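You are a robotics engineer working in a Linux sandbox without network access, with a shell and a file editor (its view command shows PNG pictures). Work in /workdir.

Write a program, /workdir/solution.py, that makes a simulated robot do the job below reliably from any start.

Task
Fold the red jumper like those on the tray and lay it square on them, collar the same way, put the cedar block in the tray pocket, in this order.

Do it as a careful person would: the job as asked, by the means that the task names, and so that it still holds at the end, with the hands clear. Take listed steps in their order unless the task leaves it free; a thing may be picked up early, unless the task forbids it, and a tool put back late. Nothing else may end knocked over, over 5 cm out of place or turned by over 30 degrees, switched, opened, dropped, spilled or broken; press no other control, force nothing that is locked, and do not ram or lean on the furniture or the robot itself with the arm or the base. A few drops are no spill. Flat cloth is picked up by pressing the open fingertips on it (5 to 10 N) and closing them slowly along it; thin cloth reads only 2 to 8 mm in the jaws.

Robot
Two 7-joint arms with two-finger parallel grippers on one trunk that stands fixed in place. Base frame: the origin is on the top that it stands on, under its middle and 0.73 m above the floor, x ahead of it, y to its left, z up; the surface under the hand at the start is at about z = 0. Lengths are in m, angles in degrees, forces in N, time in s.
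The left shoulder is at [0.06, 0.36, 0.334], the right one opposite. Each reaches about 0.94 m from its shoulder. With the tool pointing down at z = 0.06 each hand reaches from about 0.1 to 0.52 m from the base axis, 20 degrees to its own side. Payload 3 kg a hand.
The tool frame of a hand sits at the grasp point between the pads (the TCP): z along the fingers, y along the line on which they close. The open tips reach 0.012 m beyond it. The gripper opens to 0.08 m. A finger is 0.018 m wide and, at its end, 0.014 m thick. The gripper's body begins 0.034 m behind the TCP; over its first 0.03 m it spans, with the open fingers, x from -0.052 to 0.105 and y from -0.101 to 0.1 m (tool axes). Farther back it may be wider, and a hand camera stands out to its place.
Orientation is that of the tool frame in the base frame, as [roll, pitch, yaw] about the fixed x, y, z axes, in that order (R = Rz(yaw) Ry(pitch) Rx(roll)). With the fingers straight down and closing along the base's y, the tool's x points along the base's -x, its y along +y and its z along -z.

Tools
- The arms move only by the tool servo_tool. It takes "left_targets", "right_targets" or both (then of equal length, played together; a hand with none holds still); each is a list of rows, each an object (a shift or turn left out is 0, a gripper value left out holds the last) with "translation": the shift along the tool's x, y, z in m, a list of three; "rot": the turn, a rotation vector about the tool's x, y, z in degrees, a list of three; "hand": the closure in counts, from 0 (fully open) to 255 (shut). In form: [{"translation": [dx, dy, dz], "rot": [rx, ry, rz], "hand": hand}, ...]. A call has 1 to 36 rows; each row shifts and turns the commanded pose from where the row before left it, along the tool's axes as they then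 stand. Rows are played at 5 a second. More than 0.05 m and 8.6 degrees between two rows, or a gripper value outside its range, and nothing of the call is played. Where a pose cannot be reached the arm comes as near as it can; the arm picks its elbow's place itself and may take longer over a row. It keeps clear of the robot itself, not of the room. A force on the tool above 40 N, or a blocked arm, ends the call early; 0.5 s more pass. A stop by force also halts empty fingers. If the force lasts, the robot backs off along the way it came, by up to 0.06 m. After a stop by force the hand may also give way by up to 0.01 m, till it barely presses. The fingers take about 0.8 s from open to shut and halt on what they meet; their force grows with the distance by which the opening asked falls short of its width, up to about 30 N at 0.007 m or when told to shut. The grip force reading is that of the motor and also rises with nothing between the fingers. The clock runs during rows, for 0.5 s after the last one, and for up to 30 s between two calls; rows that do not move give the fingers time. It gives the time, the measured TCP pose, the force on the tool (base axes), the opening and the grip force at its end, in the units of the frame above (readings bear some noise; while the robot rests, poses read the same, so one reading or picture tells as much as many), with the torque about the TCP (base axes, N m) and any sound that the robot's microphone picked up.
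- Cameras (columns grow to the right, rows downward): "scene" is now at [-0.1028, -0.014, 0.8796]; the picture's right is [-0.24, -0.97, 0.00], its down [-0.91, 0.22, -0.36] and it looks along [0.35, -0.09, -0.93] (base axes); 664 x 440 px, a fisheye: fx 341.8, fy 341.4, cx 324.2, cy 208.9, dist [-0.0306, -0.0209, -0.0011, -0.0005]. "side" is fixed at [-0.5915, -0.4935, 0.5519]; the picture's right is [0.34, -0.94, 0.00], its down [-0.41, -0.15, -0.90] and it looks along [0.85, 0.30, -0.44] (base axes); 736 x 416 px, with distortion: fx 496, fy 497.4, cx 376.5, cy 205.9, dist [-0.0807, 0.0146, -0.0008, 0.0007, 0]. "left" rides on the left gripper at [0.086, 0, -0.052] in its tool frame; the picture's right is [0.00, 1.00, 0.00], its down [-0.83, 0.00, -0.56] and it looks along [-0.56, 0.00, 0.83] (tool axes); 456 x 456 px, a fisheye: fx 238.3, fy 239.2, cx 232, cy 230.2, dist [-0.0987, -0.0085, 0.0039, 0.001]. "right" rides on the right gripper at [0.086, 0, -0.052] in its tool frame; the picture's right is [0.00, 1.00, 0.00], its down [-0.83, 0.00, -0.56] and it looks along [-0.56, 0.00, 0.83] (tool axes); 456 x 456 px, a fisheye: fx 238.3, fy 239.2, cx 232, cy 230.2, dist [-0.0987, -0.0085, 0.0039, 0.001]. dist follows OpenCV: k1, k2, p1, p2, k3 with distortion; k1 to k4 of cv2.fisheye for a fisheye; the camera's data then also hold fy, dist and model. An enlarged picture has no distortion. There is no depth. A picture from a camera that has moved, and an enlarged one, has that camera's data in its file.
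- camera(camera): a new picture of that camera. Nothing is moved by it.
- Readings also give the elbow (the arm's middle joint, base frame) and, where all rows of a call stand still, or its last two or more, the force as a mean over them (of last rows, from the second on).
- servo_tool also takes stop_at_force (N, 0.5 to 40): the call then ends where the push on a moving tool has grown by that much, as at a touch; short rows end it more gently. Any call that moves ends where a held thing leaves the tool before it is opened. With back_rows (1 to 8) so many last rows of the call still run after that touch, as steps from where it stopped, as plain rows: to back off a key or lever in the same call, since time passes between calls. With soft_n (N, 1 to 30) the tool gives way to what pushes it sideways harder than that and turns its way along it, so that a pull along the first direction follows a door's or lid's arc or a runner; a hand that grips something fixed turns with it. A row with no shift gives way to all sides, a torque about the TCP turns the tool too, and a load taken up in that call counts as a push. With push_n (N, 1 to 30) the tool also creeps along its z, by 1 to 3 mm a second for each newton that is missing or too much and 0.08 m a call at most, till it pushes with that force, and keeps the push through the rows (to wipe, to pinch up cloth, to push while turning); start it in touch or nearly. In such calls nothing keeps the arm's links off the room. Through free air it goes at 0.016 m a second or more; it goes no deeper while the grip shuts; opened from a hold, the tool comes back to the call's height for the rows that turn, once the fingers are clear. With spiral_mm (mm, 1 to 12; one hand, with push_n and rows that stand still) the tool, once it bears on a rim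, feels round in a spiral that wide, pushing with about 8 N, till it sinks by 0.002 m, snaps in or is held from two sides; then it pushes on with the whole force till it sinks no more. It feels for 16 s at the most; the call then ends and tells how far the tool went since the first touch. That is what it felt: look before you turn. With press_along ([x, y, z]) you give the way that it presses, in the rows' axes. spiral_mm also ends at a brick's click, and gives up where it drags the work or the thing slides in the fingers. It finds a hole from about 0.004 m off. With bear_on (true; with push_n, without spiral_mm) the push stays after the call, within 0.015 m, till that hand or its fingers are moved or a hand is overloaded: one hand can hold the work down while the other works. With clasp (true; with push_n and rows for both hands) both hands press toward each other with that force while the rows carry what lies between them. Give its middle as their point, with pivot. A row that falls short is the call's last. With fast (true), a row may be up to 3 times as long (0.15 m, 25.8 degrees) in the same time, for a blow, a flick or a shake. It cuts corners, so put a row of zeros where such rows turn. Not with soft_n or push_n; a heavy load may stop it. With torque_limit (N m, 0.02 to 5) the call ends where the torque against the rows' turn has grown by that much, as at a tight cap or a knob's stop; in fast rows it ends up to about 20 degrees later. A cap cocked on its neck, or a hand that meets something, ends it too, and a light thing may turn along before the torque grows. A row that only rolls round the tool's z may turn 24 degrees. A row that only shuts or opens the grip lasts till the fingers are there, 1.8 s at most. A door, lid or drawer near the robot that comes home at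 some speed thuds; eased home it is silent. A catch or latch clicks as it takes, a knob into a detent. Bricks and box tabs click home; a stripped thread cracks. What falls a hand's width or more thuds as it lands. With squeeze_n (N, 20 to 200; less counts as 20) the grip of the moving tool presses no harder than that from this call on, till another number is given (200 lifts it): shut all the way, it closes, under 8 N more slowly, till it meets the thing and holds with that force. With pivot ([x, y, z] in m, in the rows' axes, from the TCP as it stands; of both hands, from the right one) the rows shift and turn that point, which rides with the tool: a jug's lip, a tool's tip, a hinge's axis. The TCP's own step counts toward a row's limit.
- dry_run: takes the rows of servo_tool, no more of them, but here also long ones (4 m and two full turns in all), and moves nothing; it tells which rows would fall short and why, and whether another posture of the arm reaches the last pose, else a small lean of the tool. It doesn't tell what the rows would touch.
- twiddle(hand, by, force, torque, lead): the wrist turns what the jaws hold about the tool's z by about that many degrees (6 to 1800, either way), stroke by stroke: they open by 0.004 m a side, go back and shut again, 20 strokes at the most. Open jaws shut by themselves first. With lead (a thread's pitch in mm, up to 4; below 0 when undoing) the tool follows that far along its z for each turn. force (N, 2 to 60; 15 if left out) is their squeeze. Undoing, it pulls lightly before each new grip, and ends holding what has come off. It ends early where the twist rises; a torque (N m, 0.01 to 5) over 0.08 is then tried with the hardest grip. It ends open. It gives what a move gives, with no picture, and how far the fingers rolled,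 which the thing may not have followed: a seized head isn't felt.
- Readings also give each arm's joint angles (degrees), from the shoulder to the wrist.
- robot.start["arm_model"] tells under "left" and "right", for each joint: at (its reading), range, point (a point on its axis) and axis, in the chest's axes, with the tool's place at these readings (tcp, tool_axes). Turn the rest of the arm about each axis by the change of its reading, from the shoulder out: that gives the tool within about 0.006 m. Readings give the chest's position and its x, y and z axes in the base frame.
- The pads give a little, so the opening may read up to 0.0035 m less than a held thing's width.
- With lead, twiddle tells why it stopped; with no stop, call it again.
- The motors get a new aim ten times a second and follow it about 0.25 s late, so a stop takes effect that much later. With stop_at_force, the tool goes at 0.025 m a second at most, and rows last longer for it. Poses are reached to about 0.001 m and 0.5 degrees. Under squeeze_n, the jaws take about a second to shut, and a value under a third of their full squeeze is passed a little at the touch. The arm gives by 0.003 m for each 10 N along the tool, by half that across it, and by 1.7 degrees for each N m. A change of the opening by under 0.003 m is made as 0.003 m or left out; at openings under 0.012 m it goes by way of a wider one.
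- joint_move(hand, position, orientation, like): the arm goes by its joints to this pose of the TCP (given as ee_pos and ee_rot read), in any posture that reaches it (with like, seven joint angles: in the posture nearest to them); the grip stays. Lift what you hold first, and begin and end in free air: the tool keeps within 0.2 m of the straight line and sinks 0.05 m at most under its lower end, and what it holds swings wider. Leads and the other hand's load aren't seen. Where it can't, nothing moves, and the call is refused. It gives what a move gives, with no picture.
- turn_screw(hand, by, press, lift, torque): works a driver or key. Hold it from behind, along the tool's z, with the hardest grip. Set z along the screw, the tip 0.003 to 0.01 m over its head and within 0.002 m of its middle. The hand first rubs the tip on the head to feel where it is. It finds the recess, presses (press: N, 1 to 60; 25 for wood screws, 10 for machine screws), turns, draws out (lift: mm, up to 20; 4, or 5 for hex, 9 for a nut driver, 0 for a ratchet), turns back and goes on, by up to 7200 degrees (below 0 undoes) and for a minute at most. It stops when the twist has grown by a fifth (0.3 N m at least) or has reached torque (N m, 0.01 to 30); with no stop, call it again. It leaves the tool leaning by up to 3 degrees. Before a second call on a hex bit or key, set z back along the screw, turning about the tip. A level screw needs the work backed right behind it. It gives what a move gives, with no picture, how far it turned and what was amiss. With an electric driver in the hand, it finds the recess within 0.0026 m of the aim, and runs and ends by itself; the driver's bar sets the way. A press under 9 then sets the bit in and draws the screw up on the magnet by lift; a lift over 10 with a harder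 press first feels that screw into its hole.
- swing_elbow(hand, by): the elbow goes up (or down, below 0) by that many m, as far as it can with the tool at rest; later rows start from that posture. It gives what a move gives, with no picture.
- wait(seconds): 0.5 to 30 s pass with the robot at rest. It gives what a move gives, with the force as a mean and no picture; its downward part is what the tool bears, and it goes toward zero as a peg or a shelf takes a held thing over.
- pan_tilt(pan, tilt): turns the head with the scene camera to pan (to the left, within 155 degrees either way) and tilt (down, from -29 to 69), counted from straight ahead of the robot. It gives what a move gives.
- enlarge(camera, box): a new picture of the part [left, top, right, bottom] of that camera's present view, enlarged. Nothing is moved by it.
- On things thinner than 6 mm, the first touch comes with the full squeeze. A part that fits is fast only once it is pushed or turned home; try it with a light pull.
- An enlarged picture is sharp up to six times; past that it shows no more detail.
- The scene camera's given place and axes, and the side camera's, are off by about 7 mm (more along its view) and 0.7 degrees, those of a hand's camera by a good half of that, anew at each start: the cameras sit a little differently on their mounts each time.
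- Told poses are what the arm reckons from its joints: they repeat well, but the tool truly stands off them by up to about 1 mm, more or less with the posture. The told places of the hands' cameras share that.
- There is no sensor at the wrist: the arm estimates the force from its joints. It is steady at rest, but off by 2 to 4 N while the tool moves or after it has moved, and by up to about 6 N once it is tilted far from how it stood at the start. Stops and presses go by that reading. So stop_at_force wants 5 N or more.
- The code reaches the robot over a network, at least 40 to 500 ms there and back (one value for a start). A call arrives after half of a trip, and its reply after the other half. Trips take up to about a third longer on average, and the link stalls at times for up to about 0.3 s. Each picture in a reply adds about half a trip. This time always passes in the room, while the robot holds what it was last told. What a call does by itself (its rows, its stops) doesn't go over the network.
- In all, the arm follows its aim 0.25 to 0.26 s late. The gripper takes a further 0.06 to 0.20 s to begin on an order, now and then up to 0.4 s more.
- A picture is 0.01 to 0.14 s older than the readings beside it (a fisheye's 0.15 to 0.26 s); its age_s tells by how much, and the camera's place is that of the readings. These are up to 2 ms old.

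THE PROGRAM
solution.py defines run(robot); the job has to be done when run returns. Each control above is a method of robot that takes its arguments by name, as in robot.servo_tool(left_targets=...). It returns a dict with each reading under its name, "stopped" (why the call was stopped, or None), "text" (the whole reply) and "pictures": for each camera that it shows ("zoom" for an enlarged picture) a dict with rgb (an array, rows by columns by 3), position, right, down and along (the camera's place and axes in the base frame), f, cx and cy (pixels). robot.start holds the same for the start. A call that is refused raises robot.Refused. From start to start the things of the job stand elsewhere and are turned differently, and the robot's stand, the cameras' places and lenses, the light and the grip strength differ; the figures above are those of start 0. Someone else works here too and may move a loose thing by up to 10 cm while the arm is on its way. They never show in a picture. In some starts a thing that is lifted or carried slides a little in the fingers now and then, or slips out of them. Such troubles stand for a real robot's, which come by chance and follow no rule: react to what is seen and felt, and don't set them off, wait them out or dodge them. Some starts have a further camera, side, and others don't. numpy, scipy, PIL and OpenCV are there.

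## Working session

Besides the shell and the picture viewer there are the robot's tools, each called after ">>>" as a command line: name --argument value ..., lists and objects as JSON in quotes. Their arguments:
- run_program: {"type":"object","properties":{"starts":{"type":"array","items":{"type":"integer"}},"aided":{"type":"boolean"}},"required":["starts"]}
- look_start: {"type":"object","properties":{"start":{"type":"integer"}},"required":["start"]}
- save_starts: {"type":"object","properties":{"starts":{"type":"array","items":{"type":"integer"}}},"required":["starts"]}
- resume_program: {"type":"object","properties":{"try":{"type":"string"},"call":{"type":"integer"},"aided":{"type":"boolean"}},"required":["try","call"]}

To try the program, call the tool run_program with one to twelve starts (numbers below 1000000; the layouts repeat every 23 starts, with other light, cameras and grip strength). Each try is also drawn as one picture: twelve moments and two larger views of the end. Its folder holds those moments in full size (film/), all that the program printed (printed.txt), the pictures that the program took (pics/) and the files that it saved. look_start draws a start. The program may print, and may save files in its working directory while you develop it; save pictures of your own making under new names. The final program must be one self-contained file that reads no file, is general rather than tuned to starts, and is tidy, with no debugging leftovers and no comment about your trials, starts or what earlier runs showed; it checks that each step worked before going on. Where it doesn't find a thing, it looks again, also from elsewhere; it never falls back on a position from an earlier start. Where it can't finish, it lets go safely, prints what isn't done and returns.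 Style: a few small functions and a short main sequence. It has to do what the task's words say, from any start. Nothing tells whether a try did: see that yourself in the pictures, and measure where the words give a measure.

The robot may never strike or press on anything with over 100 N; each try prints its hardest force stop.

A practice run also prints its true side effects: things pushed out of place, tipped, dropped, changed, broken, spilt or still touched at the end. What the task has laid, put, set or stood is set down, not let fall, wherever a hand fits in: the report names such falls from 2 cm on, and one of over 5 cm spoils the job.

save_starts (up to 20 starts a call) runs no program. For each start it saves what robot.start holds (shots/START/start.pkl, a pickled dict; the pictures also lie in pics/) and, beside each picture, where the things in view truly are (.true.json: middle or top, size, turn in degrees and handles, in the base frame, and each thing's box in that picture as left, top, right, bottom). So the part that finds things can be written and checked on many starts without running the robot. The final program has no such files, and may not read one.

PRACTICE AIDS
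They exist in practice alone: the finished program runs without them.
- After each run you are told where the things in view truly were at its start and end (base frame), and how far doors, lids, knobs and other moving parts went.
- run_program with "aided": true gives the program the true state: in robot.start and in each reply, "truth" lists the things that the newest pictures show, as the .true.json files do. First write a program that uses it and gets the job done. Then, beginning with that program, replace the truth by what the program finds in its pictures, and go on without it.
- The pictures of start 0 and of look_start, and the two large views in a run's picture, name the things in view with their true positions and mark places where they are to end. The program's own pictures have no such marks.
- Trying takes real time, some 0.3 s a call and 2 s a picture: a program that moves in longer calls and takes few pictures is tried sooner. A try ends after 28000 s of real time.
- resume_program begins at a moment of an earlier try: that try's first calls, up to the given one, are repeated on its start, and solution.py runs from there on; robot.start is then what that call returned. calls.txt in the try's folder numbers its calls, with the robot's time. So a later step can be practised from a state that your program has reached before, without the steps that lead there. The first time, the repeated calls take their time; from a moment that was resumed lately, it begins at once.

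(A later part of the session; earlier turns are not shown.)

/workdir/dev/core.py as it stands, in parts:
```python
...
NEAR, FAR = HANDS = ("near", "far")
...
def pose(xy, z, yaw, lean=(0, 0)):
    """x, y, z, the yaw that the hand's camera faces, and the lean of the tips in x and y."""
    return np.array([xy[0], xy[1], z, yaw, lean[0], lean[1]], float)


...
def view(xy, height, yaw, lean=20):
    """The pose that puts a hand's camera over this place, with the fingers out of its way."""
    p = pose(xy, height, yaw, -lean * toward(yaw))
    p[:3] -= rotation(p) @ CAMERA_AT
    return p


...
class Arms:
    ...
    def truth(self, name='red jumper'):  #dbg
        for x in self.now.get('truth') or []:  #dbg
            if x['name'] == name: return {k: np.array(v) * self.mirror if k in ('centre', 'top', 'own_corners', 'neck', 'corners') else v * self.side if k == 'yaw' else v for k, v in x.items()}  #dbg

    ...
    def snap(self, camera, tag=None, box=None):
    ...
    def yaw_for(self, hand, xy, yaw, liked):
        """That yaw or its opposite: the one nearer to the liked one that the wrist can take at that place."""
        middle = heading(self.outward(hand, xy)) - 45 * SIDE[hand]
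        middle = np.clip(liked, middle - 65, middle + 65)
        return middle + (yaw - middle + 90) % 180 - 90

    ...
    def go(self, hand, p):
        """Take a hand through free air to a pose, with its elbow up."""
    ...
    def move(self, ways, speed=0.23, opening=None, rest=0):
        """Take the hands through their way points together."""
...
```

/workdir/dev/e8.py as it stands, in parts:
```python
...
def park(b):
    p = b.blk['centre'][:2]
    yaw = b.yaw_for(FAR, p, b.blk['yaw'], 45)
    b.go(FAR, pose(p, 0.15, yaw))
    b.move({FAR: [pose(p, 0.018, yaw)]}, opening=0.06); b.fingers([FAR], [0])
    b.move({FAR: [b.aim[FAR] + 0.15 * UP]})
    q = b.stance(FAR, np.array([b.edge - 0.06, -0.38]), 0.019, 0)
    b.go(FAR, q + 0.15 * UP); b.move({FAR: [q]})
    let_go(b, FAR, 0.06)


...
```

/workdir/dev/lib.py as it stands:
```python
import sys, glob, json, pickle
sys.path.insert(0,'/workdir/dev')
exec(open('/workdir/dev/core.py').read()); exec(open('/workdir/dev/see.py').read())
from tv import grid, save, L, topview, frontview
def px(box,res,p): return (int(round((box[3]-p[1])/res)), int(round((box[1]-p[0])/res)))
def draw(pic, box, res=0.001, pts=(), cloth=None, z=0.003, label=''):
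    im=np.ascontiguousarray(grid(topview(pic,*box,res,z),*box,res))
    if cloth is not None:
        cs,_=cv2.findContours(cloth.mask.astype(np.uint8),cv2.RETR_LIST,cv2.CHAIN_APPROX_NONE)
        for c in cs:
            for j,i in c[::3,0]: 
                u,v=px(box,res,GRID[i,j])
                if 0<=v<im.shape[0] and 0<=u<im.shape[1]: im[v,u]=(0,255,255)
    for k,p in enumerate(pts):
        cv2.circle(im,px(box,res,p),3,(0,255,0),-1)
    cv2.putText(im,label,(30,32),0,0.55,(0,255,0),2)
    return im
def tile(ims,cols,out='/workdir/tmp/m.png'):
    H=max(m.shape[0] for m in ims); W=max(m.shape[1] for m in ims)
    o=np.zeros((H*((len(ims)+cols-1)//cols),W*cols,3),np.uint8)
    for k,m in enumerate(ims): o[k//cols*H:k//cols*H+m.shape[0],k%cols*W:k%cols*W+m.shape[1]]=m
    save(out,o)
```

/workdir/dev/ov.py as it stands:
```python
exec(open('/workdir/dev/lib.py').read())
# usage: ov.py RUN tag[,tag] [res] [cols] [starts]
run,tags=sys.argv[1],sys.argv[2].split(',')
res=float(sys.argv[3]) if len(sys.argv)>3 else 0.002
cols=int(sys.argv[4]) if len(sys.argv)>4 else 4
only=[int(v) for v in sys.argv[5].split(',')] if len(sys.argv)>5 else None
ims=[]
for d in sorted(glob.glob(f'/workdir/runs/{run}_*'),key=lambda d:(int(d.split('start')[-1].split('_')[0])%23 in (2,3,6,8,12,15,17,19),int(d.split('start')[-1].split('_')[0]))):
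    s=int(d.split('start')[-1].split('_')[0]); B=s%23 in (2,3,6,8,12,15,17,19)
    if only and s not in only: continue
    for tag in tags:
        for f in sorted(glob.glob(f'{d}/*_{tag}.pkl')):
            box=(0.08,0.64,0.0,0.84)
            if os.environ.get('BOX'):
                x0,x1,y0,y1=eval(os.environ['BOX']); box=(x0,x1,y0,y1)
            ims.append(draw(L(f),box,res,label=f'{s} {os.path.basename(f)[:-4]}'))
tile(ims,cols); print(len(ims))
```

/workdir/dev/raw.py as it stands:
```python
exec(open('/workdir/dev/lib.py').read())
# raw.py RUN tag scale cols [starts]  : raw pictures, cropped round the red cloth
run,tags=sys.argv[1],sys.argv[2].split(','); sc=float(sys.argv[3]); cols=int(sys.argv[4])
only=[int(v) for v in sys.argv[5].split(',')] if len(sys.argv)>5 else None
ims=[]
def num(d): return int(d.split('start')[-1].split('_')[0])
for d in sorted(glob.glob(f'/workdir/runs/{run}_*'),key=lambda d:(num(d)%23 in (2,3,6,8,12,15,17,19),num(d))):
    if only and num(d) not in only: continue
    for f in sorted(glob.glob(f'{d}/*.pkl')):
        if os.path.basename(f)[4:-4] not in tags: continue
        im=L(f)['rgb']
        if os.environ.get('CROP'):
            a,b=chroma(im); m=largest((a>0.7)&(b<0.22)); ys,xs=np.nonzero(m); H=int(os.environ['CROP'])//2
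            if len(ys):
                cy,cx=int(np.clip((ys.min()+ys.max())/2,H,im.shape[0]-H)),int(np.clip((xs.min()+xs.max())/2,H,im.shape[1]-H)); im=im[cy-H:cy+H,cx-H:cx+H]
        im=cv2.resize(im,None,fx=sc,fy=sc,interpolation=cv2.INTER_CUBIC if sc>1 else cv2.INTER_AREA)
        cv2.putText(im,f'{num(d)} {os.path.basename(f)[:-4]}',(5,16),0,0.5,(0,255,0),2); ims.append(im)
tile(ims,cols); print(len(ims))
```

>>> run_program --starts '[0,28,8,26]' --aided true

```text
start 0: the program ran to its end; ended at 97 s after 53 calls; force stops 0; side effects: none; picture: runs/012_start0/film.png
truly, at the start (base frame, m): red jumper middle [0.144, -0.689, 0.023], its own corners (two of the hem, then the upper outer ends) [[0.121, -0.622, 0.003], [0.22, -0.787, 0.003], [0.138, -0.76, 0.035], [0.118, -0.665, 0.001]], the middle of its top edge [0.207, -0.698, 0.004], 19% lying open; cedar block middle [0.006, -0.122, 0.011], turned 39.0 degrees; tray pocket top [0.372, -0.019, 0.006], turned -111.0 degrees; knitwear tray middle [0.259, 0.025, 0.015], turned -111.0 degrees
truly, at the end (base frame, m): red jumper middle [0.144, -0.689, 0.023], its own corners (two of the hem, then the upper outer ends) [[0.121, -0.622, 0.003], [0.22, -0.787, 0.003], [0.138, -0.76, 0.035], [0.118, -0.665, 0.001]], the middle of its top edge [0.207, -0.698, 0.004], 19% lying open; cedar block middle [0.006, -0.122, 0.011], turned 39.0 degrees; tray pocket top [0.372, -0.019, 0.006], turned -111.0 degrees; folded grey jumper middle [0.203, 0.041, 0.044], turned -110.0 degrees; folded cream jumper middle [0.208, 0.046, 0.019], turned -113.0 degrees; knitwear tray middle [0.259, 0.025, 0.015], turned -111.0 degrees

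start 28: the program ran to its end; ended at 101 s after 53 calls; force stops 0; side effects: none; picture: runs/012_start28/film.png
truly, at the start (base frame, m): red jumper middle [0.126, -0.657, 0.023], its own corners (two of the hem, then the upper outer ends) [[0.093, -0.595, 0.003], [0.217, -0.742, 0.003], [0.131, -0.729, 0.035], [0.097, -0.638, 0.001]], the middle of its top edge [0.189, -0.656, 0.004], 19% lying open; cedar block middle [0.004, -0.183, 0.011], turned 82.0 degrees; tray pocket top [0.383, -0.029, 0.006], turned -93.0 degrees; knitwear tray middle [0.262, -0.023, 0.015], turned -93.0 degrees; folded grey jumper middle [0.204, -0.025, 0.044], turned -92.0 degrees; folded cream jumper middle [0.213, -0.017, 0.019], turned -95.0 degrees
truly, at the end (base frame, m): red jumper middle [0.126, -0.657, 0.023], its own corners (two of the hem, then the upper outer ends) [[0.093, -0.595, 0.003], [0.217, -0.742, 0.003], [0.131, -0.729, 0.035], [0.097, -0.638, 0.001]], the middle of its top edge [0.189, -0.656, 0.004], 19% lying open; cedar block middle [0.004, -0.183, 0.011], turned 82.0 degrees; tray pocket top [0.383, -0.029, 0.006], turned -93.0 degrees; folded grey jumper middle [0.204, -0.025, 0.044], turned -92.0 degrees; folded cream jumper middle [0.213, -0.017, 0.019], turned -95.0 degrees; knitwear tray middle [0.262, -0.023, 0.015], turned -93.0 degrees

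start 8: the program ran to its end; ended at 140 s after 73 calls; force stops 0; side effects: none; picture: runs/012_start8/film.png
truly, at the start (base frame, m): red jumper middle [0.258, 0.582, 0.023], its own corners (two of the hem, then the upper outer ends) [[0.291, 0.521, 0.003], [0.166, 0.667, 0.003], [0.252, 0.654, 0.035], [0.287, 0.564, 0.001]], the middle of its top edge [0.194, 0.581, 0.004], 19% lying open; cedar block middle [0.339, 0.055, 0.011], turned 35.0 degrees; tray pocket top [0.112, -0.125, 0.006], turned 88.0 degrees; folded grey jumper middle [0.291, -0.126, 0.044], turned 89.0 degrees; folded cream jumper middle [0.284, -0.133, 0.019], turned 87.0 degrees
truly, at the end (base frame, m): red jumper middle [0.258, 0.582, 0.023], its own corners (two of the hem, then the upper outer ends) [[0.291, 0.521, 0.003], [0.166, 0.667, 0.003], [0.252, 0.654, 0.035], [0.287, 0.564, 0.001]], the middle of its top edge [0.194, 0.581, 0.004], 19% lying open; cedar block middle [0.357, -0.381, 0.011], turned 0.0 degrees; tray pocket top [0.112, -0.125, 0.006], turned 88.0 degrees; folded grey jumper middle [0.291, -0.126, 0.044], turned 89.0 degrees; folded cream jumper middle [0.284, -0.133, 0.019], turned 87.0 degrees; knitwear tray middle [0.233, -0.129, 0.015], turned 88.0 degrees

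start 26: the program ran to its end; ended at 147 s after 73 calls; force stops 0; side effects: none; picture: runs/012_start26/film.png
truly, at the start (base frame, m): red jumper middle [0.287, 0.67, 0.023], its own corners (two of the hem, then the upper outer ends) [[0.311, 0.604, 0.003], [0.208, 0.766, 0.003], [0.291, 0.741, 0.035], [0.313, 0.647, 0.001]], the middle of its top edge [0.223, 0.677, 0.004], 19% lying open; cedar block middle [0.371, 0.134, 0.011], turned 21.0 degrees; tray pocket top [0.12, -0.032, 0.006], turned 83.0 degrees; folded grey jumper middle [0.299, -0.048, 0.044], turned 84.0 degrees; folded cream jumper middle [0.291, -0.055, 0.019], turned 82.0 degrees; knitwear tray middle [0.241, -0.046, 0.015], turned 83.0 degrees
truly, at the end (base frame, m): red jumper middle [0.287, 0.67, 0.023], its own corners (two of the hem, then the upper outer ends) [[0.311, 0.604, 0.003], [0.208, 0.766, 0.003], [0.291, 0.741, 0.035], [0.313, 0.647, 0.001]], the middle of its top edge [0.223, 0.677, 0.004], 19% lying open; cedar block middle [0.403, 0.237, 0.011], turned 50.0 degrees; tray pocket top [0.12, -0.032, 0.006], turned 83.0 degrees; folded grey jumper middle [0.299, -0.048, 0.044], turned 84.0 degrees; folded cream jumper middle [0.291, -0.055, 0.019], turned 82.0 degrees; knitwear tray middle [0.241, -0.046, 0.015], turned 83.0 degrees
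```

```bash
cd /workdir; for s in 0 28 8 26; do echo == $s; grep -E "REFUSED|TROUBLE|Trouble|short|\['" runs/012_start$s/log.txt | cut -c1-260; done; tail -42 runs/012_start0/log.txt | grep -v '    T ' | cut -c1-170; sed -n 1,30p runs/012_start26/log.txt | cut -c1-170
```

```text
== 0
== 28
== 8
== 26
[29] joint_move real 2 sim 53.7  
    far [0.351 0.306 0.284] [90.  0. -9.] F [-0.1, 0.2, -2.0] w 0.03 q [72, 43, -7, 60, 1, 85, -24]
[31] joint_move real 4 sim 57.5  
    far [ 0.35 -0.25  0.22] [ 90. -13.  40.] F [0.8, -0.2, -0.3] w 0.03 q [22, -26, -22, 165, 38, 58, -113]
[32] servo_tool real 6 sim 62.4  
    near [0.48  0.208 0.107] [90.  0.  0.] F [-1.1, -0.7, -1.8] w 0.0 q [-10, 10, 28, 147, -12, 24, 118]
[34] servo_tool real 2 sim 65.3  
    near [0.308 0.279 0.047] [ 90. -19.   6.] F [-0.4, -1.6, -0.4] w 0.0 q [-14, 7, 29, 166, -9, 28, 114]
[35] servo_tool real 2 sim 66.5  
    near [0.308 0.279 0.047] [ 90. -19.   6.] F [-0.7, -1.7, -0.5] w 0.03 q [-14, 7, 29, 166, -9, 28, 114]
[36] servo_tool real 1 sim 67.8  
    near [0.309 0.279 0.146] [ 90. -20.   6.] F [-0.3, -1.2, 0.5] w 0.03 q [-10, -19, 31, 166, 12, 52, 99]
[37] joint_move real 3 sim 70.8  
    near [0.433 0.33  0.322] [  0. -20.  -0.] F [0.0, -1.1, -0.4] w 0.03 q [3, -17, 1, 136, 2, 81, 3]
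package 0.25 0.44 0.235 0.19
[39] joint_move real 2 sim 73.0  
    near [0.35  0.254 0.127] [ 0. -9.  2.] F [-0.4, 0.0, -0.3] w 0.03 q [-20, -14, 44, 166, 21, 36, 4]
[40] servo_tool real 1 sim 74.2  
    near [0.35  0.253 0.038] [ 0. -6.  0.] F [-0.7, 0.0, -0.6] w 0.07 q [-18, 13, 29, 165, -30, 11, 40]
[41] servo_tool real 1 sim 75.6  
    near [0.35  0.253 0.037] [ 0. -6.  0.] F [0.0, -0.3, -1.3] w 0.0 q [-18, 13, 29, 165, -30, 11, 40]
[42] servo_tool real 3 sim 79.3  
    near [0.39  0.334 0.32 ] [0. 0. 0.] F [0.1, -0.6, -0.9] w 0.0 q [-26, -44, 28, 156, 21, 66, -13]
[44] joint_move real 2 sim 81.3  
    far [ 0.4 -0.5  0.3] [90.  0. 40.] F [1.0, -0.6, -0.7] w 0.03 q [-11, -16, -26, 141, 25, 80, -135]
[45] servo_tool real 5 sim 86.8  
    near [0.165 0.054 0.307] [-159.    0.   -0.] F [-0.2, -0.9, -1.8] w 0.0 q [38, -46, 32, 158, 24, 66, -109]
[47] servo_tool real 4 sim 91.1  
    near [ 0.233 -0.121  0.091] [-159.  -14.   37.] F [-2.0, -2.5, 0.2] w 0.0 q [38, 45, 37, 99, -21, 86, -74]
[49] servo_tool real 1 sim 92.3  
    near [ 0.233 -0.121  0.091] [-159.  -14.   37.] F [-1.9, -2.6, 0.4] w 0.0503 q [38, 45, 37, 100, -21, 86, -74]
[50] servo_tool real 3 sim 94.3  
    near [ 0.251 -0.166  0.207] [-159.   -7.   19.] F [-0.7, -1.7, 0.6] w 0.0503 q [31, 28, 44, 105, -18, 75, -77]
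[51] joint_move real 2 sim 96.5  
    near [ 0.203 -0.073  0.322] [-90.  -0.  20.] F [-1.1, -2.0, -0.8] w 0.0503 q [57, -4, 16, 122, -4, 81, -15]
pile [ 0.298 -0.048] [-0.993  0.122] rim 0.087
[1] pan_tilt real 1 sim 1.2  
[3] joint_move real 3 sim 5.0  
    far [ 0.33 -0.2   0.3 ] [90.  0.  0.] F [-0.2, -1.5, 1.1] w 0.0799 q [-3, -48, 32, 160, 26, 66, -81]
[4] joint_move real 2 sim 7.0  
    near [0.313 0.6   0.372] [  0. -20.   0.] F [2.5, 0.5, 1.0] w 0.0799 q [-70, -31, 28, 138, 0, 84, -47]
    T [[0.311, 0.604, 0.003], [0.208, 0.766, 0.003], [0.291, 0.741, 0.035], [0.313, 0.647, 0.001]] [0.223, 0.677, 0.004] 0.19 0.07
edges 0.462 0.87
[6] joint_move real 4 sim 10.8  
    far [0.371 0.134 0.15 ] [21.  0.  0.] F [-0.9, -1.0, -0.1] w 0.0799 q [72, 21, -14, 120, 8, 40, 31]
[7] servo_tool real 2 sim 12.2  
    far [0.372 0.134 0.018] [21.  0.  0.] F [-1.8, -0.7, 0.0] w 0.0598 q [68, 38, -9, 117, 13, 26, 28]
[8] servo_tool real 2 sim 13.6  
    far [0.372 0.133 0.018] [21.  0.  0.] F [-1.9, -0.9, -0.3] w 0.0 q [68, 38, -9, 117, 13, 26, 28]
[9] servo_tool real 1 sim 15.3  
    far [0.37  0.134 0.167] [21.  0.  0.] F [-0.6, -1.9, -0.3] w 0.0 q [72, 19, -15, 120, 7, 42, 32]
[10] joint_move real 3 sim 19.1  
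    far [ 0.402 -0.38   0.169] [0. 0. 0.] F [-1.1, -1.2, 0.9] w 0.0 q [-32, -20, 33, 166, 20, 33, -18]
[11] servo_tool real 2 sim 20.8  
    far [ 0.401 -0.38   0.018] [0. 0. 0.] F [0.1, -1.3, -1.0] w 0.0 q [-17, 19, 4, 160, -41, 2, 27]
[12] servo_tool real 2 sim 22.4  
    far [ 0.401 -0.38   0.018] [0. 0. 0.] F [0.0, -1.2, -1.3] w 0.0595 q [-17, 18, 4, 160, -41, 2, 27]
[13] servo_tool real 1 sim 23.9  
    far [ 0.402 -0.38   0.12 ] [ 0. -0.  0.] F [-0.6, -0.9, -0.8] w 0.0595 q [-38, -8, 39, 166, 15, 22, -14]
[14] joint_move real 2 sim 26.2  
    near [0.211 0.758 0.117] [-11.   0.   0.] F [1.2, 0.6, 0.7] w 0.0799 q [-77, 5, 7, 152, -1, 24, -80]
[15] servo_tool real 2 sim 27.2  
    near [0.212 0.757 0.087] [-11.   0.   0.] F [0.0, 0.2, 1.4] w 0.05 q [-70, 10, 1, 151, 0, 19, -80]
[16] servo_tool real 1 sim 28.7  
    near [0.212 0.757 0.087] [-11.   0.   0.] F [0.0, 0.3, 1.4] w 0.0 q [-70, 10, 1, 151, 0, 19, -80]
```

```bash
cd /workdir; python3 - <<'E'
s=open('dev/e8.py').read()
s=s.replace("""    b.go(FAR, pose(p, 0.15, yaw))
    b.move({FAR: [pose(p, 0.018, yaw)]}""","""    b.go(FAR, view(p, 0.25, yaw)); b.snap(FAR, 'block')
    t = b.truth('cedar block'); p = t['centre'][:2]; yaw = b.yaw_for(FAR, p, t['yaw'], 45)
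    b.move({FAR: [pose(p, 0.1, yaw), pose(p, 0.018, yaw)]}""")
open('dev/e8.py','w').write(s)
E
cat dev/core.py dev/see.py dev/e8.py > solution.py
```

```text
(no output)
```

>>> run_program --starts '[0,24,50,74,7,33,55,82,2,31,52,81]' --aided true

```text
start 0: the program ran to its end; ended at 119 s after 56 calls; force stops 1, the hardest at 40 N; side effects: none; picture: runs/013_start0/film.png
truly, at the start (base frame, m): red jumper middle [0.144, -0.689, 0.023], its own corners (two of the hem, then the upper outer ends) [[0.121, -0.622, 0.003], [0.22, -0.787, 0.003], [0.138, -0.76, 0.035], [0.118, -0.665, 0.001]], the middle of its top edge [0.207, -0.698, 0.004], 19% lying open; cedar block middle [0.006, -0.122, 0.011], turned 39.0 degrees; tray pocket top [0.372, -0.019, 0.006], turned -111.0 degrees; knitwear tray middle [0.259, 0.025, 0.015], turned -111.0 degrees
truly, at the end (base frame, m): red jumper middle [0.184, 0.032, 0.074], its own corners (two of the hem, then the upper outer ends) [[0.189, 0.01, 0.072], [0.271, 0.134, 0.015], [0.161, 0.034, 0.058], [0.161, 0.048, 0.114]], the middle of its top edge [0.239, -0.042, 0.092], 24% lying open; cedar block middle [0.006, -0.122, 0.011], turned 39.0 degrees; tray pocket top [0.372, -0.019, 0.006], turned -111.0 degrees; folded grey jumper middle [0.203, 0.042, 0.044], turned -110.0 degrees; folded cream jumper middle [0.208, 0.046, 0.019], turned -113.0 degrees; knitwear tray middle [0.259, 0.025, 0.015], turned -111.0 degrees

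start 24: the program ran to its end; ended at 47 s after 20 calls; force stops 1, the hardest at 40 N; side effects: jumper is still touched; picture: runs/013_start24/film.png
truly, at the start (base frame, m): red jumper middle [0.163, -0.692, 0.023], its own corners (two of the hem, then the upper outer ends) [[0.114, -0.642, 0.003], [0.275, -0.747, 0.003], [0.189, -0.759, 0.035], [0.13, -0.682, 0.001]], the middle of its top edge [0.224, -0.673, 0.004], 19% lying open; cedar block middle [0.013, -0.156, 0.011], turned 9.0 degrees; tray pocket top [0.369, 0.094, 0.006], turned -90.0 degrees
truly, at the end (base frame, m): red jumper middle [0.435, -0.443, 0.104], its own corners (two of the hem, then the upper outer ends) [[0.412, -0.102, 0.008], [0.433, -0.609, 0.411], [0.457, -0.594, 0.161], [0.445, -0.368, 0.001]], the middle of its top edge [0.464, -0.52, 0.016], 27% lying open; cedar block middle [0.013, -0.156, 0.011], turned 9.0 degrees; tray pocket top [0.369, 0.094, 0.006], turned -90.0 degrees; knitwear tray middle [0.248, 0.095, 0.015], turned -90.0 degrees; folded grey jumper middle [0.19, 0.09, 0.044], turned -89.0 degrees; folded cream jumper middle [0.196, 0.098, 0.019], turned -92.0 degrees

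start 50: the program ran to its end; ended at 112 s after 52 calls; force stops 1, the hardest at 40 N; side effects: jumper is still touched; picture: runs/013_start50/film.png
truly, at the start (base frame, m): red jumper middle [0.197, -0.608, 0.023], its own corners (two of the hem, then the upper outer ends) [[0.158, -0.55, 0.003], [0.297, -0.683, 0.003], [0.21, -0.679, 0.035], [0.167, -0.592, 0.001]], the middle of its top edge [0.26, -0.601, 0.004], 19% lying open; cedar block middle [0.0, -0.117, 0.011], turned -96.0 degrees; tray pocket top [0.391, 0.06, 0.006], turned -89.0 degrees
truly, at the end (base frame, m): red jumper middle [0.2, 0.041, 0.081], its own corners (two of the hem, then the upper outer ends) [[0.27, 0.026, 0.084], [0.236, 0.109, 0.12], [0.203, 0.027, 0.062], [0.163, 0.102, 0.075]], the middle of its top edge [0.221, 0.024, 0.088], 18% lying open; cedar block middle [0.0, -0.117, 0.011], turned -96.0 degrees; tray pocket top [0.391, 0.06, 0.006], turned -89.0 degrees; folded grey jumper middle [0.212, 0.05, 0.044], turned -87.0 degrees; folded cream jumper middle [0.217, 0.058, 0.019], turned -90.0 degrees; knitwear tray middle [0.27, 0.057, 0.015], turned -89.0 degrees; short cross bar middle [0.262, 0.18, -0.297], turned 0.0 degrees; swift spindle middle [0.297, 0.28, -0.262], turned -90.0 degrees; dark swift arm middle [0.097, 0.15, -0.299], turned -90.0 degrees; white nylon washer middle [0.197, 0.28, -0.297], turned -90.0 degrees

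start 74: the program ran to its end; ended at 111 s after 53 calls; force stops 0; side effects: none; picture: runs/013_start74/film.png
truly, at the start (base frame, m): red jumper middle [0.126, -0.657, 0.023], its own corners (two of the hem, then the upper outer ends) [[0.093, -0.595, 0.003], [0.217, -0.742, 0.003], [0.131, -0.729, 0.035], [0.097, -0.638, 0.001]], the middle of its top edge [0.189, -0.656, 0.004], 19% lying open; cedar block middle [0.004, -0.183, 0.011], turned 82.0 degrees; tray pocket top [0.383, -0.029, 0.006], turned -93.0 degrees; knitwear tray middle [0.262, -0.023, 0.015], turned -93.0 degrees; folded grey jumper middle [0.204, -0.025, 0.044], turned -92.0 degrees; folded cream jumper middle [0.213, -0.017, 0.019], turned -95.0 degrees
truly, at the end (base frame, m): red jumper middle [0.192, -0.058, 0.066], its own corners (two of the hem, then the upper outer ends) [[0.185, -0.12, 0.073], [0.263, 0.105, 0.003], [0.196, -0.077, 0.061], [0.117, -0.091, 0.061]], the middle of its top edge [0.171, -0.151, 0.002], 24% lying open; cedar block middle [0.004, -0.183, 0.011], turned 82.0 degrees; tray pocket top [0.383, -0.029, 0.006], turned -93.0 degrees; folded grey jumper middle [0.204, -0.025, 0.044], turned -92.0 degrees; folded cream jumper middle [0.213, -0.017, 0.019], turned -95.0 degrees; knitwear tray middle [0.262, -0.023, 0.015], turned -93.0 degrees

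start 7: the program ran to its end; ended at 135 s after 55 calls; force stops 0; side effects: none; picture: runs/013_start7/film.png
truly, at the start (base frame, m): red jumper middle [0.14, -0.67, 0.023], its own corners (two of the hem, then the upper outer ends) [[0.121, -0.602, 0.003], [0.212, -0.772, 0.003], [0.131, -0.741, 0.035], [0.116, -0.645, 0.001]], the middle of its top edge [0.203, -0.682, 0.004], 19% lying open; cedar block middle [-0.001, -0.14, 0.011], turned -92.0 degrees; tray pocket top [0.368, -0.014, 0.006], turned -92.0 degrees; knitwear tray middle [0.247, -0.008, 0.015], turned -92.0 degrees
truly, at the end (base frame, m): red jumper middle [0.287, -0.147, 0.027], its own corners (two of the hem, then the upper outer ends) [[0.364, -0.212, 0.015], [0.236, 0.071, 0.068], [0.19, -0.117, 0.06], [0.418, -0.173, 0.015]], the middle of its top edge [0.281, -0.207, 0.02], 34% lying open; cedar block middle [-0.001, -0.14, 0.011], turned -92.0 degrees; tray pocket top [0.368, -0.014, 0.006], turned -92.0 degrees; folded grey jumper middle [0.189, -0.011, 0.044], turned -91.0 degrees; folded cream jumper middle [0.197, -0.004, 0.019], turned -94.0 degrees; knitwear tray middle [0.247, -0.008, 0.015], turned -92.0 degrees

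start 33: the program ran to its end; ended at 118 s after 51 calls; force stops 2, the hardest at 40 N; side effects: jumper is still touched; picture: runs/013_start33/film.png
truly, at the start (base frame, m): red jumper middle [0.112, -0.597, 0.023], its own corners (two of the hem, then the upper outer ends) [[0.058, -0.552, 0.003], [0.228, -0.642, 0.003], [0.143, -0.661, 0.035], [0.078, -0.59, 0.001]], the middle of its top edge [0.17, -0.572, 0.004], 19% lying open; cedar block middle [0.033, -0.135, 0.011], turned 132.0 degrees; tray pocket top [0.365, 0.146, 0.006], turned -64.0 degrees
truly, at the end (base frame, m): red jumper middle [0.3, -0.133, 0.044], its own corners (two of the hem, then the upper outer ends) [[0.307, -0.212, 0.026], [0.224, 0.092, 0.126], [0.24, -0.111, 0.045], [0.368, -0.141, 0.024]], the middle of its top edge [0.328, -0.224, 0.033], 26% lying open; cedar block middle [0.033, -0.135, 0.011], turned 132.0 degrees; tray pocket top [0.365, 0.146, 0.006], turned -64.0 degrees; folded grey jumper middle [0.206, 0.062, 0.044], turned -63.0 degrees; folded cream jumper middle [0.205, 0.08, 0.019], turned -65.0 degrees; knitwear tray middle [0.256, 0.092, 0.015], turned -64.0 degrees

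start 55: the program ran to its end; ended at 116 s after 55 calls; force stops 1, the hardest at 40 N; side effects: none; picture: runs/013_start55/film.png
truly, at the start (base frame, m): red jumper middle [0.181, -0.647, 0.023], its own corners (two of the hem, then the upper outer ends) [[0.169, -0.578, 0.003], [0.24, -0.756, 0.003], [0.163, -0.717, 0.035], [0.159, -0.62, 0.001]], the middle of its top edge [0.241, -0.666, 0.004], 19% lying open; cedar block middle [0.031, -0.15, 0.011], turned 177.0 degrees; tray pocket top [0.35, 0.006, 0.006], turned -91.0 degrees; knitwear tray middle [0.229, 0.007, 0.015], turned -91.0 degrees; folded grey jumper middle [0.171, 0.002, 0.044], turned -89.0 degrees; folded cream jumper middle [0.177, 0.01, 0.019], turned -92.0 degrees
truly, at the end (base frame, m): red jumper middle [0.162, -0.013, 0.069], its own corners (two of the hem, then the upper outer ends) [[0.203, -0.042, 0.079], [0.195, 0.142, 0.007], [0.171, 0.003, 0.058], [0.089, -0.034, 0.102]], the middle of its top edge [0.173, -0.1, 0.063], 25% lying open; cedar block middle [0.031, -0.15, 0.011], turned 177.0 degrees; tray pocket top [0.35, 0.006, 0.006], turned -91.0 degrees; folded grey jumper middle [0.171, 0.002, 0.044], turned -89.0 degrees; folded cream jumper middle [0.177, 0.01, 0.019], turned -92.0 degrees; knitwear tray middle [0.229, 0.007, 0.015], turned -91.0 degrees; dark swift arm middle [0.097, 0.15, -0.299], turned -90.0 degrees; short cross bar middle [0.262, 0.18, -0.297], turned 0.0 degrees; swift spindle middle [0.297, 0.28, -0.262], turned -90.0 degrees; white nylon washer middle [0.197, 0.28, -0.297], turned -90.0 degrees

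start 82: the program ran to its end; ended at 114 s after 55 calls; force stops 0; side effects: none; picture: runs/013_start82/film.png
truly, at the start (base frame, m): red jumper middle [0.056, -0.617, 0.023], its own corners (two of the hem, then the upper outer ends) [[0.022, -0.556, 0.003], [0.148, -0.701, 0.003], [0.062, -0.689, 0.035], [0.026, -0.599, 0.001]], the middle of its top edge [0.119, -0.615, 0.004], 19% lying open; cedar block middle [0.006, -0.107, 0.011], turned -84.0 degrees; tray pocket top [0.384, -0.019, 0.006], turned -83.0 degrees; knitwear tray middle [0.263, -0.033, 0.015], turned -83.0 degrees; folded grey jumper middle [0.206, -0.046, 0.044], turned -82.0 degrees; folded cream jumper middle [0.209, -0.03, 0.019], turned -84.0 degrees
truly, at the end (base frame, m): red jumper middle [0.205, -0.076, 0.076], its own corners (two of the hem, then the upper outer ends) [[0.249, -0.065, 0.073], [0.218, 0.058, 0.027], [0.183, -0.08, 0.058], [0.185, -0.048, 0.099]], the middle of its top edge [0.208, -0.099, 0.098], 22% lying open; cedar block middle [0.006, -0.107, 0.011], turned -84.0 degrees; tray pocket top [0.384, -0.019, 0.006], turned -83.0 degrees; folded grey jumper middle [0.206, -0.046, 0.044], turned -82.0 degrees; folded cream jumper middle [0.209, -0.03, 0.019], turned -84.0 degrees; knitwear tray middle [0.263, -0.033, 0.015], turned -83.0 degrees

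start 2: the program ran to its end; ended at 88 s after 41 calls; force stops 2, the hardest at 40 N; side effects: jumper is still touched; picture: runs/013_start2/film.png
truly, at the start (base frame, m): red jumper middle [0.268, 0.689, 0.023], its own corners (two of the hem, then the upper outer ends) [[0.296, 0.624, 0.003], [0.183, 0.78, 0.003], [0.268, 0.76, 0.035], [0.296, 0.668, 0.001]], the middle of its top edge [0.204, 0.692, 0.004], 18% lying open; cedar block middle [0.408, 0.178, 0.011], turned -119.0 degrees; tray pocket top [0.141, -0.059, 0.006], turned 96.0 degrees; folded grey jumper middle [0.319, -0.034, 0.044], turned 98.0 degrees; folded cream jumper middle [0.317, -0.048, 0.019], turned 95.0 degrees
truly, at the end (base frame, m): red jumper middle [0.43, 0.461, 0.097], its own corners (two of the hem, then the upper outer ends) [[0.399, 0.606, 0.413], [0.441, 0.216, 0.002], [0.361, 0.395, 0.001], [0.399, 0.527, 0.159]], the middle of its top edge [0.375, 0.557, 0.002], 28% lying open; cedar block middle [0.417, -0.38, 0.011], turned 180.0 degrees; tray pocket top [0.141, -0.059, 0.006], turned 96.0 degrees; folded grey jumper middle [0.319, -0.034, 0.044], turned 98.0 degrees; folded cream jumper middle [0.317, -0.048, 0.019], turned 95.0 degrees; knitwear tray middle [0.262, -0.046, 0.015], turned 96.0 degrees

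start 31: the program ran to its end; ended at 158 s after 76 calls; force stops 0; side effects: none; picture: runs/013_start31/film.png
truly, at the start (base frame, m): red jumper middle [0.258, 0.582, 0.023], its own corners (two of the hem, then the upper outer ends) [[0.291, 0.521, 0.003], [0.166, 0.667, 0.003], [0.252, 0.654, 0.035], [0.287, 0.564, 0.001]], the middle of its top edge [0.194, 0.581, 0.004], 19% lying open; cedar block middle [0.339, 0.055, 0.011], turned 35.0 degrees; tray pocket top [0.112, -0.125, 0.006], turned 88.0 degrees; folded grey jumper middle [0.291, -0.126, 0.044], turned 89.0 degrees
truly, at the end (base frame, m): red jumper middle [0.304, -0.152, 0.071], its own corners (two of the hem, then the upper outer ends) [[0.27, -0.029, 0.017], [0.289, -0.137, 0.072], [0.36, -0.184, 0.079], [0.324, -0.154, 0.058]], the middle of its top edge [0.265, -0.267, 0.041], 25% lying open; cedar block middle [0.361, -0.376, 0.011], turned 0.0 degrees; tray pocket top [0.112, -0.125, 0.006], turned 88.0 degrees; folded grey jumper middle [0.291, -0.126, 0.044], turned 89.0 degrees; folded cream jumper middle [0.284, -0.133, 0.019], turned 87.0 degrees; knitwear tray middle [0.233, -0.129, 0.015], turned 88.0 degrees

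start 52: the program ran to its end; ended at 105 s after 45 calls; force stops 1, the hardest at 40 N; side effects: jumper is still touched; picture: runs/013_start52/film.png
truly, at the start (base frame, m): red jumper middle [0.278, 0.681, 0.023], its own corners (two of the hem, then the upper outer ends) [[0.302, 0.615, 0.003], [0.199, 0.777, 0.003], [0.282, 0.752, 0.035], [0.304, 0.658, 0.001]], the middle of its top edge [0.215, 0.688, 0.004], 19% lying open; cedar block middle [0.404, 0.185, 0.011], turned 87.0 degrees; tray pocket top [0.151, -0.033, 0.006], turned 86.0 degrees; folded grey jumper middle [0.33, -0.039, 0.044], turned 88.0 degrees; folded cream jumper middle [0.321, -0.046, 0.019], turned 85.0 degrees
truly, at the end (base frame, m): red jumper middle [0.247, 0.302, 0.257], its own corners (two of the hem, then the upper outer ends) [[0.233, 0.592, 0.387], [0.24, -0.058, 0.403], [0.244, 0.141, 0.2], [0.246, 0.465, 0.201]], the middle of its top edge [0.235, 0.303, 0.151], 19% lying open; cedar block middle [0.409, -0.38, 0.011], turned 0.0 degrees; tray pocket top [0.151, -0.033, 0.006], turned 86.0 degrees; folded grey jumper middle [0.33, -0.039, 0.044], turned 88.0 degrees; folded cream jumper middle [0.321, -0.046, 0.019], turned 85.0 degrees; knitwear tray middle [0.272, -0.041, 0.015], turned 86.0 degrees

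start 81: the program ran to its end; ended at 128 s after 55 calls; force stops 0; side effects: jumper is still touched; picture: runs/013_start81/film.png
truly, at the start (base frame, m): red jumper middle [0.232, 0.577, 0.023], its own corners (two of the hem, then the upper outer ends) [[0.287, 0.534, 0.003], [0.114, 0.618, 0.003], [0.198, 0.64, 0.035], [0.266, 0.572, 0.001]], the middle of its top edge [0.174, 0.551, 0.004], 19% lying open; cedar block middle [0.37, 0.164, 0.011], turned 79.0 degrees; tray pocket top [0.134, -0.065, 0.006], turned 85.0 degrees; folded grey jumper middle [0.313, -0.076, 0.044], turned 86.0 degrees; folded cream jumper middle [0.304, -0.083, 0.019], turned 83.0 degrees
truly, at the end (base frame, m): red jumper middle [0.359, 0.362, 0.011], its own corners (two of the hem, then the upper outer ends) [[0.482, 0.589, 0.028], [0.267, 0.349, 0.009], [0.335, 0.3, 0.02], [0.298, 0.448, 0.003]], the middle of its top edge [0.265, 0.286, 0.006], 45% lying open; cedar block middle [0.407, -0.38, 0.011], turned 0.0 degrees; tray pocket top [0.134, -0.065, 0.006], turned 85.0 degrees; folded grey jumper middle [0.313, -0.076, 0.044], turned 86.0 degrees; folded cream jumper middle [0.304, -0.083, 0.019], turned 83.0 degrees; knitwear tray middle [0.255, -0.076, 0.015], turned 85.0 degrees
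```

```bash
cd /workdir; BOX="(0.1,0.6,0.0,0.7)" python3 dev/ov.py 013 one,two 0.002 4; for s in 0 24 50 74 7 33 55 82 2 31 52 81; do echo == $s; grep -E "REFUSED|Trouble|short|\['|MISS|neck h|yc xf|package" runs/013_start$s/log.txt | cut -c1-200; done
```

```text
16
== 0
neck heading -24.093 yaw 104.093
yc xf 0.311 0.467
package 0.242 0.438 0.215 0.186
== 24
neck heading -43.559 yaw 123.559
[17] joint_move REFUSED it found no way there; nothing moved
[18] servo_tool real 53 sim 45.8  ['left hand out of reach, approached as far as the arm can: row 8 (row 8: the arm would meet the other arm; short by 0.008 m and 1.0 degrees)']
    raise Trouble(reply["stopped"] or "a hand fell short")
<run_path>.Trouble: a hand fell short
== 50
neck heading -25.258 yaw 105.258
yc xf 0.268 0.447
package 0.24 0.42 0.171 0.196
[50] servo_tool real 76 sim 111.0  ['right hand out of reach, approached as far as the arm can: row 17 (row 17: the arm would meet the other arm; short by 0.008 m and 1.0 degrees)']
    raise Trouble(reply["stopped"] or "a hand fell short")
<run_path>.Trouble: a hand fell short
== 74
neck heading -1.191 yaw 81.191
yc xf 0.318 0.467
package 0.246 0.456 0.231 0.19
== 7
neck heading -38.577 yaw 118.577
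yc xf 0.299 0.486
package 0.26 0.476 0.175 0.206
== 33
neck heading -20.057 yaw 100.057
yc xf 0.262 0.448
package 0.23 0.438 0.159 0.196
[49] servo_tool real 43 sim 116.4  ['right hand out of reach, approached as far as the arm can: row 13 (row 13: the arm would meet the other arm; short by 0.018 m and 3.0 degrees)']
    raise Trouble(reply["stopped"] or "a hand fell short")
<run_path>.Trouble: a hand fell short
== 55
neck heading -26.357 yaw 106.357
yc xf 0.273 0.46
package 0.243 0.436 0.157 0.218
[53] servo_tool real 23 sim 115.0  ['right hand out of reach, approached as far as the arm can: row 2 (row 2: the arm would meet the other arm; short by 0.018 m and 0.0 degrees)']
    raise Trouble(reply["stopped"] or "a hand fell short")
<run_path>.Trouble: a hand fell short
== 82
neck heading -30.42 yaw 110.42
yc xf 0.352 0.45
package 0.234 0.426 0.245 0.194
== 2
neck heading -75.921 yaw 155.921
[35] servo_tool real 38 sim 80.7  ['left hand out of reach, approached as far as the arm can: row 7 (row 7: joint 7 at its end (1 is at the shoulder); short by 0.001 m and 4.0 degrees)']
[38] joint_move REFUSED it found no way there; nothing moved
[39] servo_tool real 27 sim 87.0  ['right hand out of reach, approached as far as the arm can: row 7 (row 7: the arm would meet the other arm; short by 0.037 m and 6.0 degrees)']
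    raise Trouble(reply["stopped"] or "a hand fell short")
<run_path>.Trouble: a hand fell short
== 31
neck heading -31.033 yaw 111.033
yc xf 0.262 0.43
package 0.2 0.426 0.167 0.184
== 52
neck heading 25.575 yaw 54.425
[43] servo_tool real 27 sim 104.0 stopped in row 6 (left hand): the arm was blocked (forearm on something outside); the commanded pose is now th ['the left forearm leant on something, up to 38 N']
    raise Trouble(reply["stopped"] or "a hand fell short")
<run_path>.Trouble: stopped in row 6 (left hand): the arm was blocked (forearm on something outside); the commanded pose is now the measured one
== 81
neck heading 117.897 yaw -37.897
yc xf 0.289 0.422
[52] joint_move REFUSED it found no way there; nothing moved
[53] servo_tool real 23 sim 127.4  ['right hand out of reach, approached as far as the arm can: row 8 (row 8: the arm would meet the other arm; short by 0.009 m and 4.0 degrees)']
    raise Trouble(reply["stopped"] or "a hand fell short")
<run_path>.Trouble: a hand fell short
```

View /workdir/tmp/m.png

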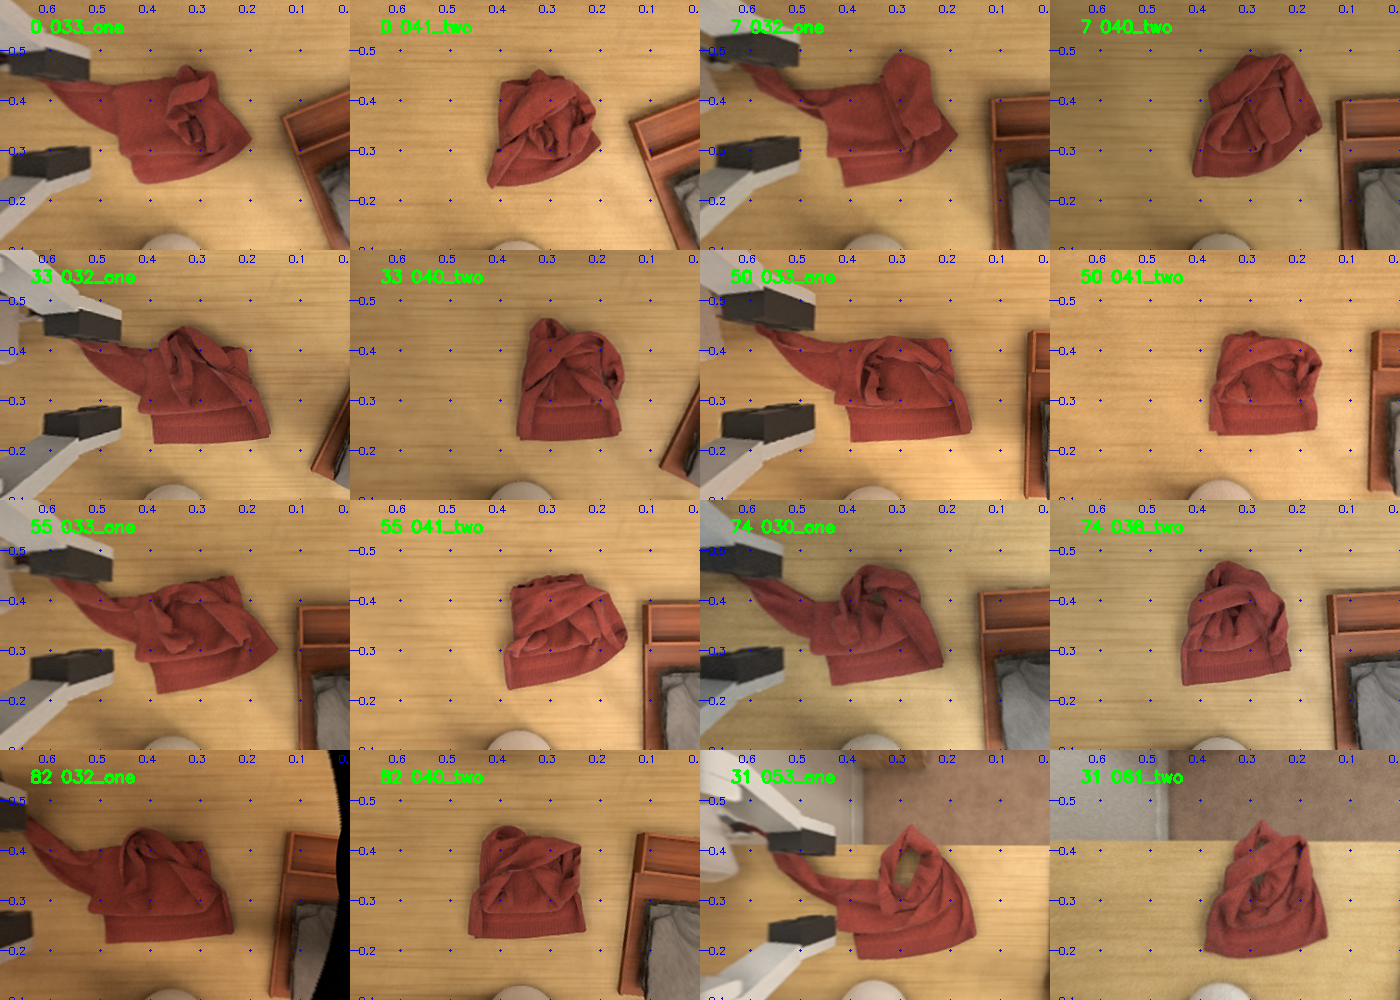

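```bash
cd /workdir; python3 dev/raw.py 013 Tlay,peel 0.62 6 0,50,82,33; cp tmp/m.png tmp/m1.png; CROP=220 python3 dev/raw.py 013 two,carry,over,down,final 1.35 5 0,50,82,74,55
```

```text
12
22
```

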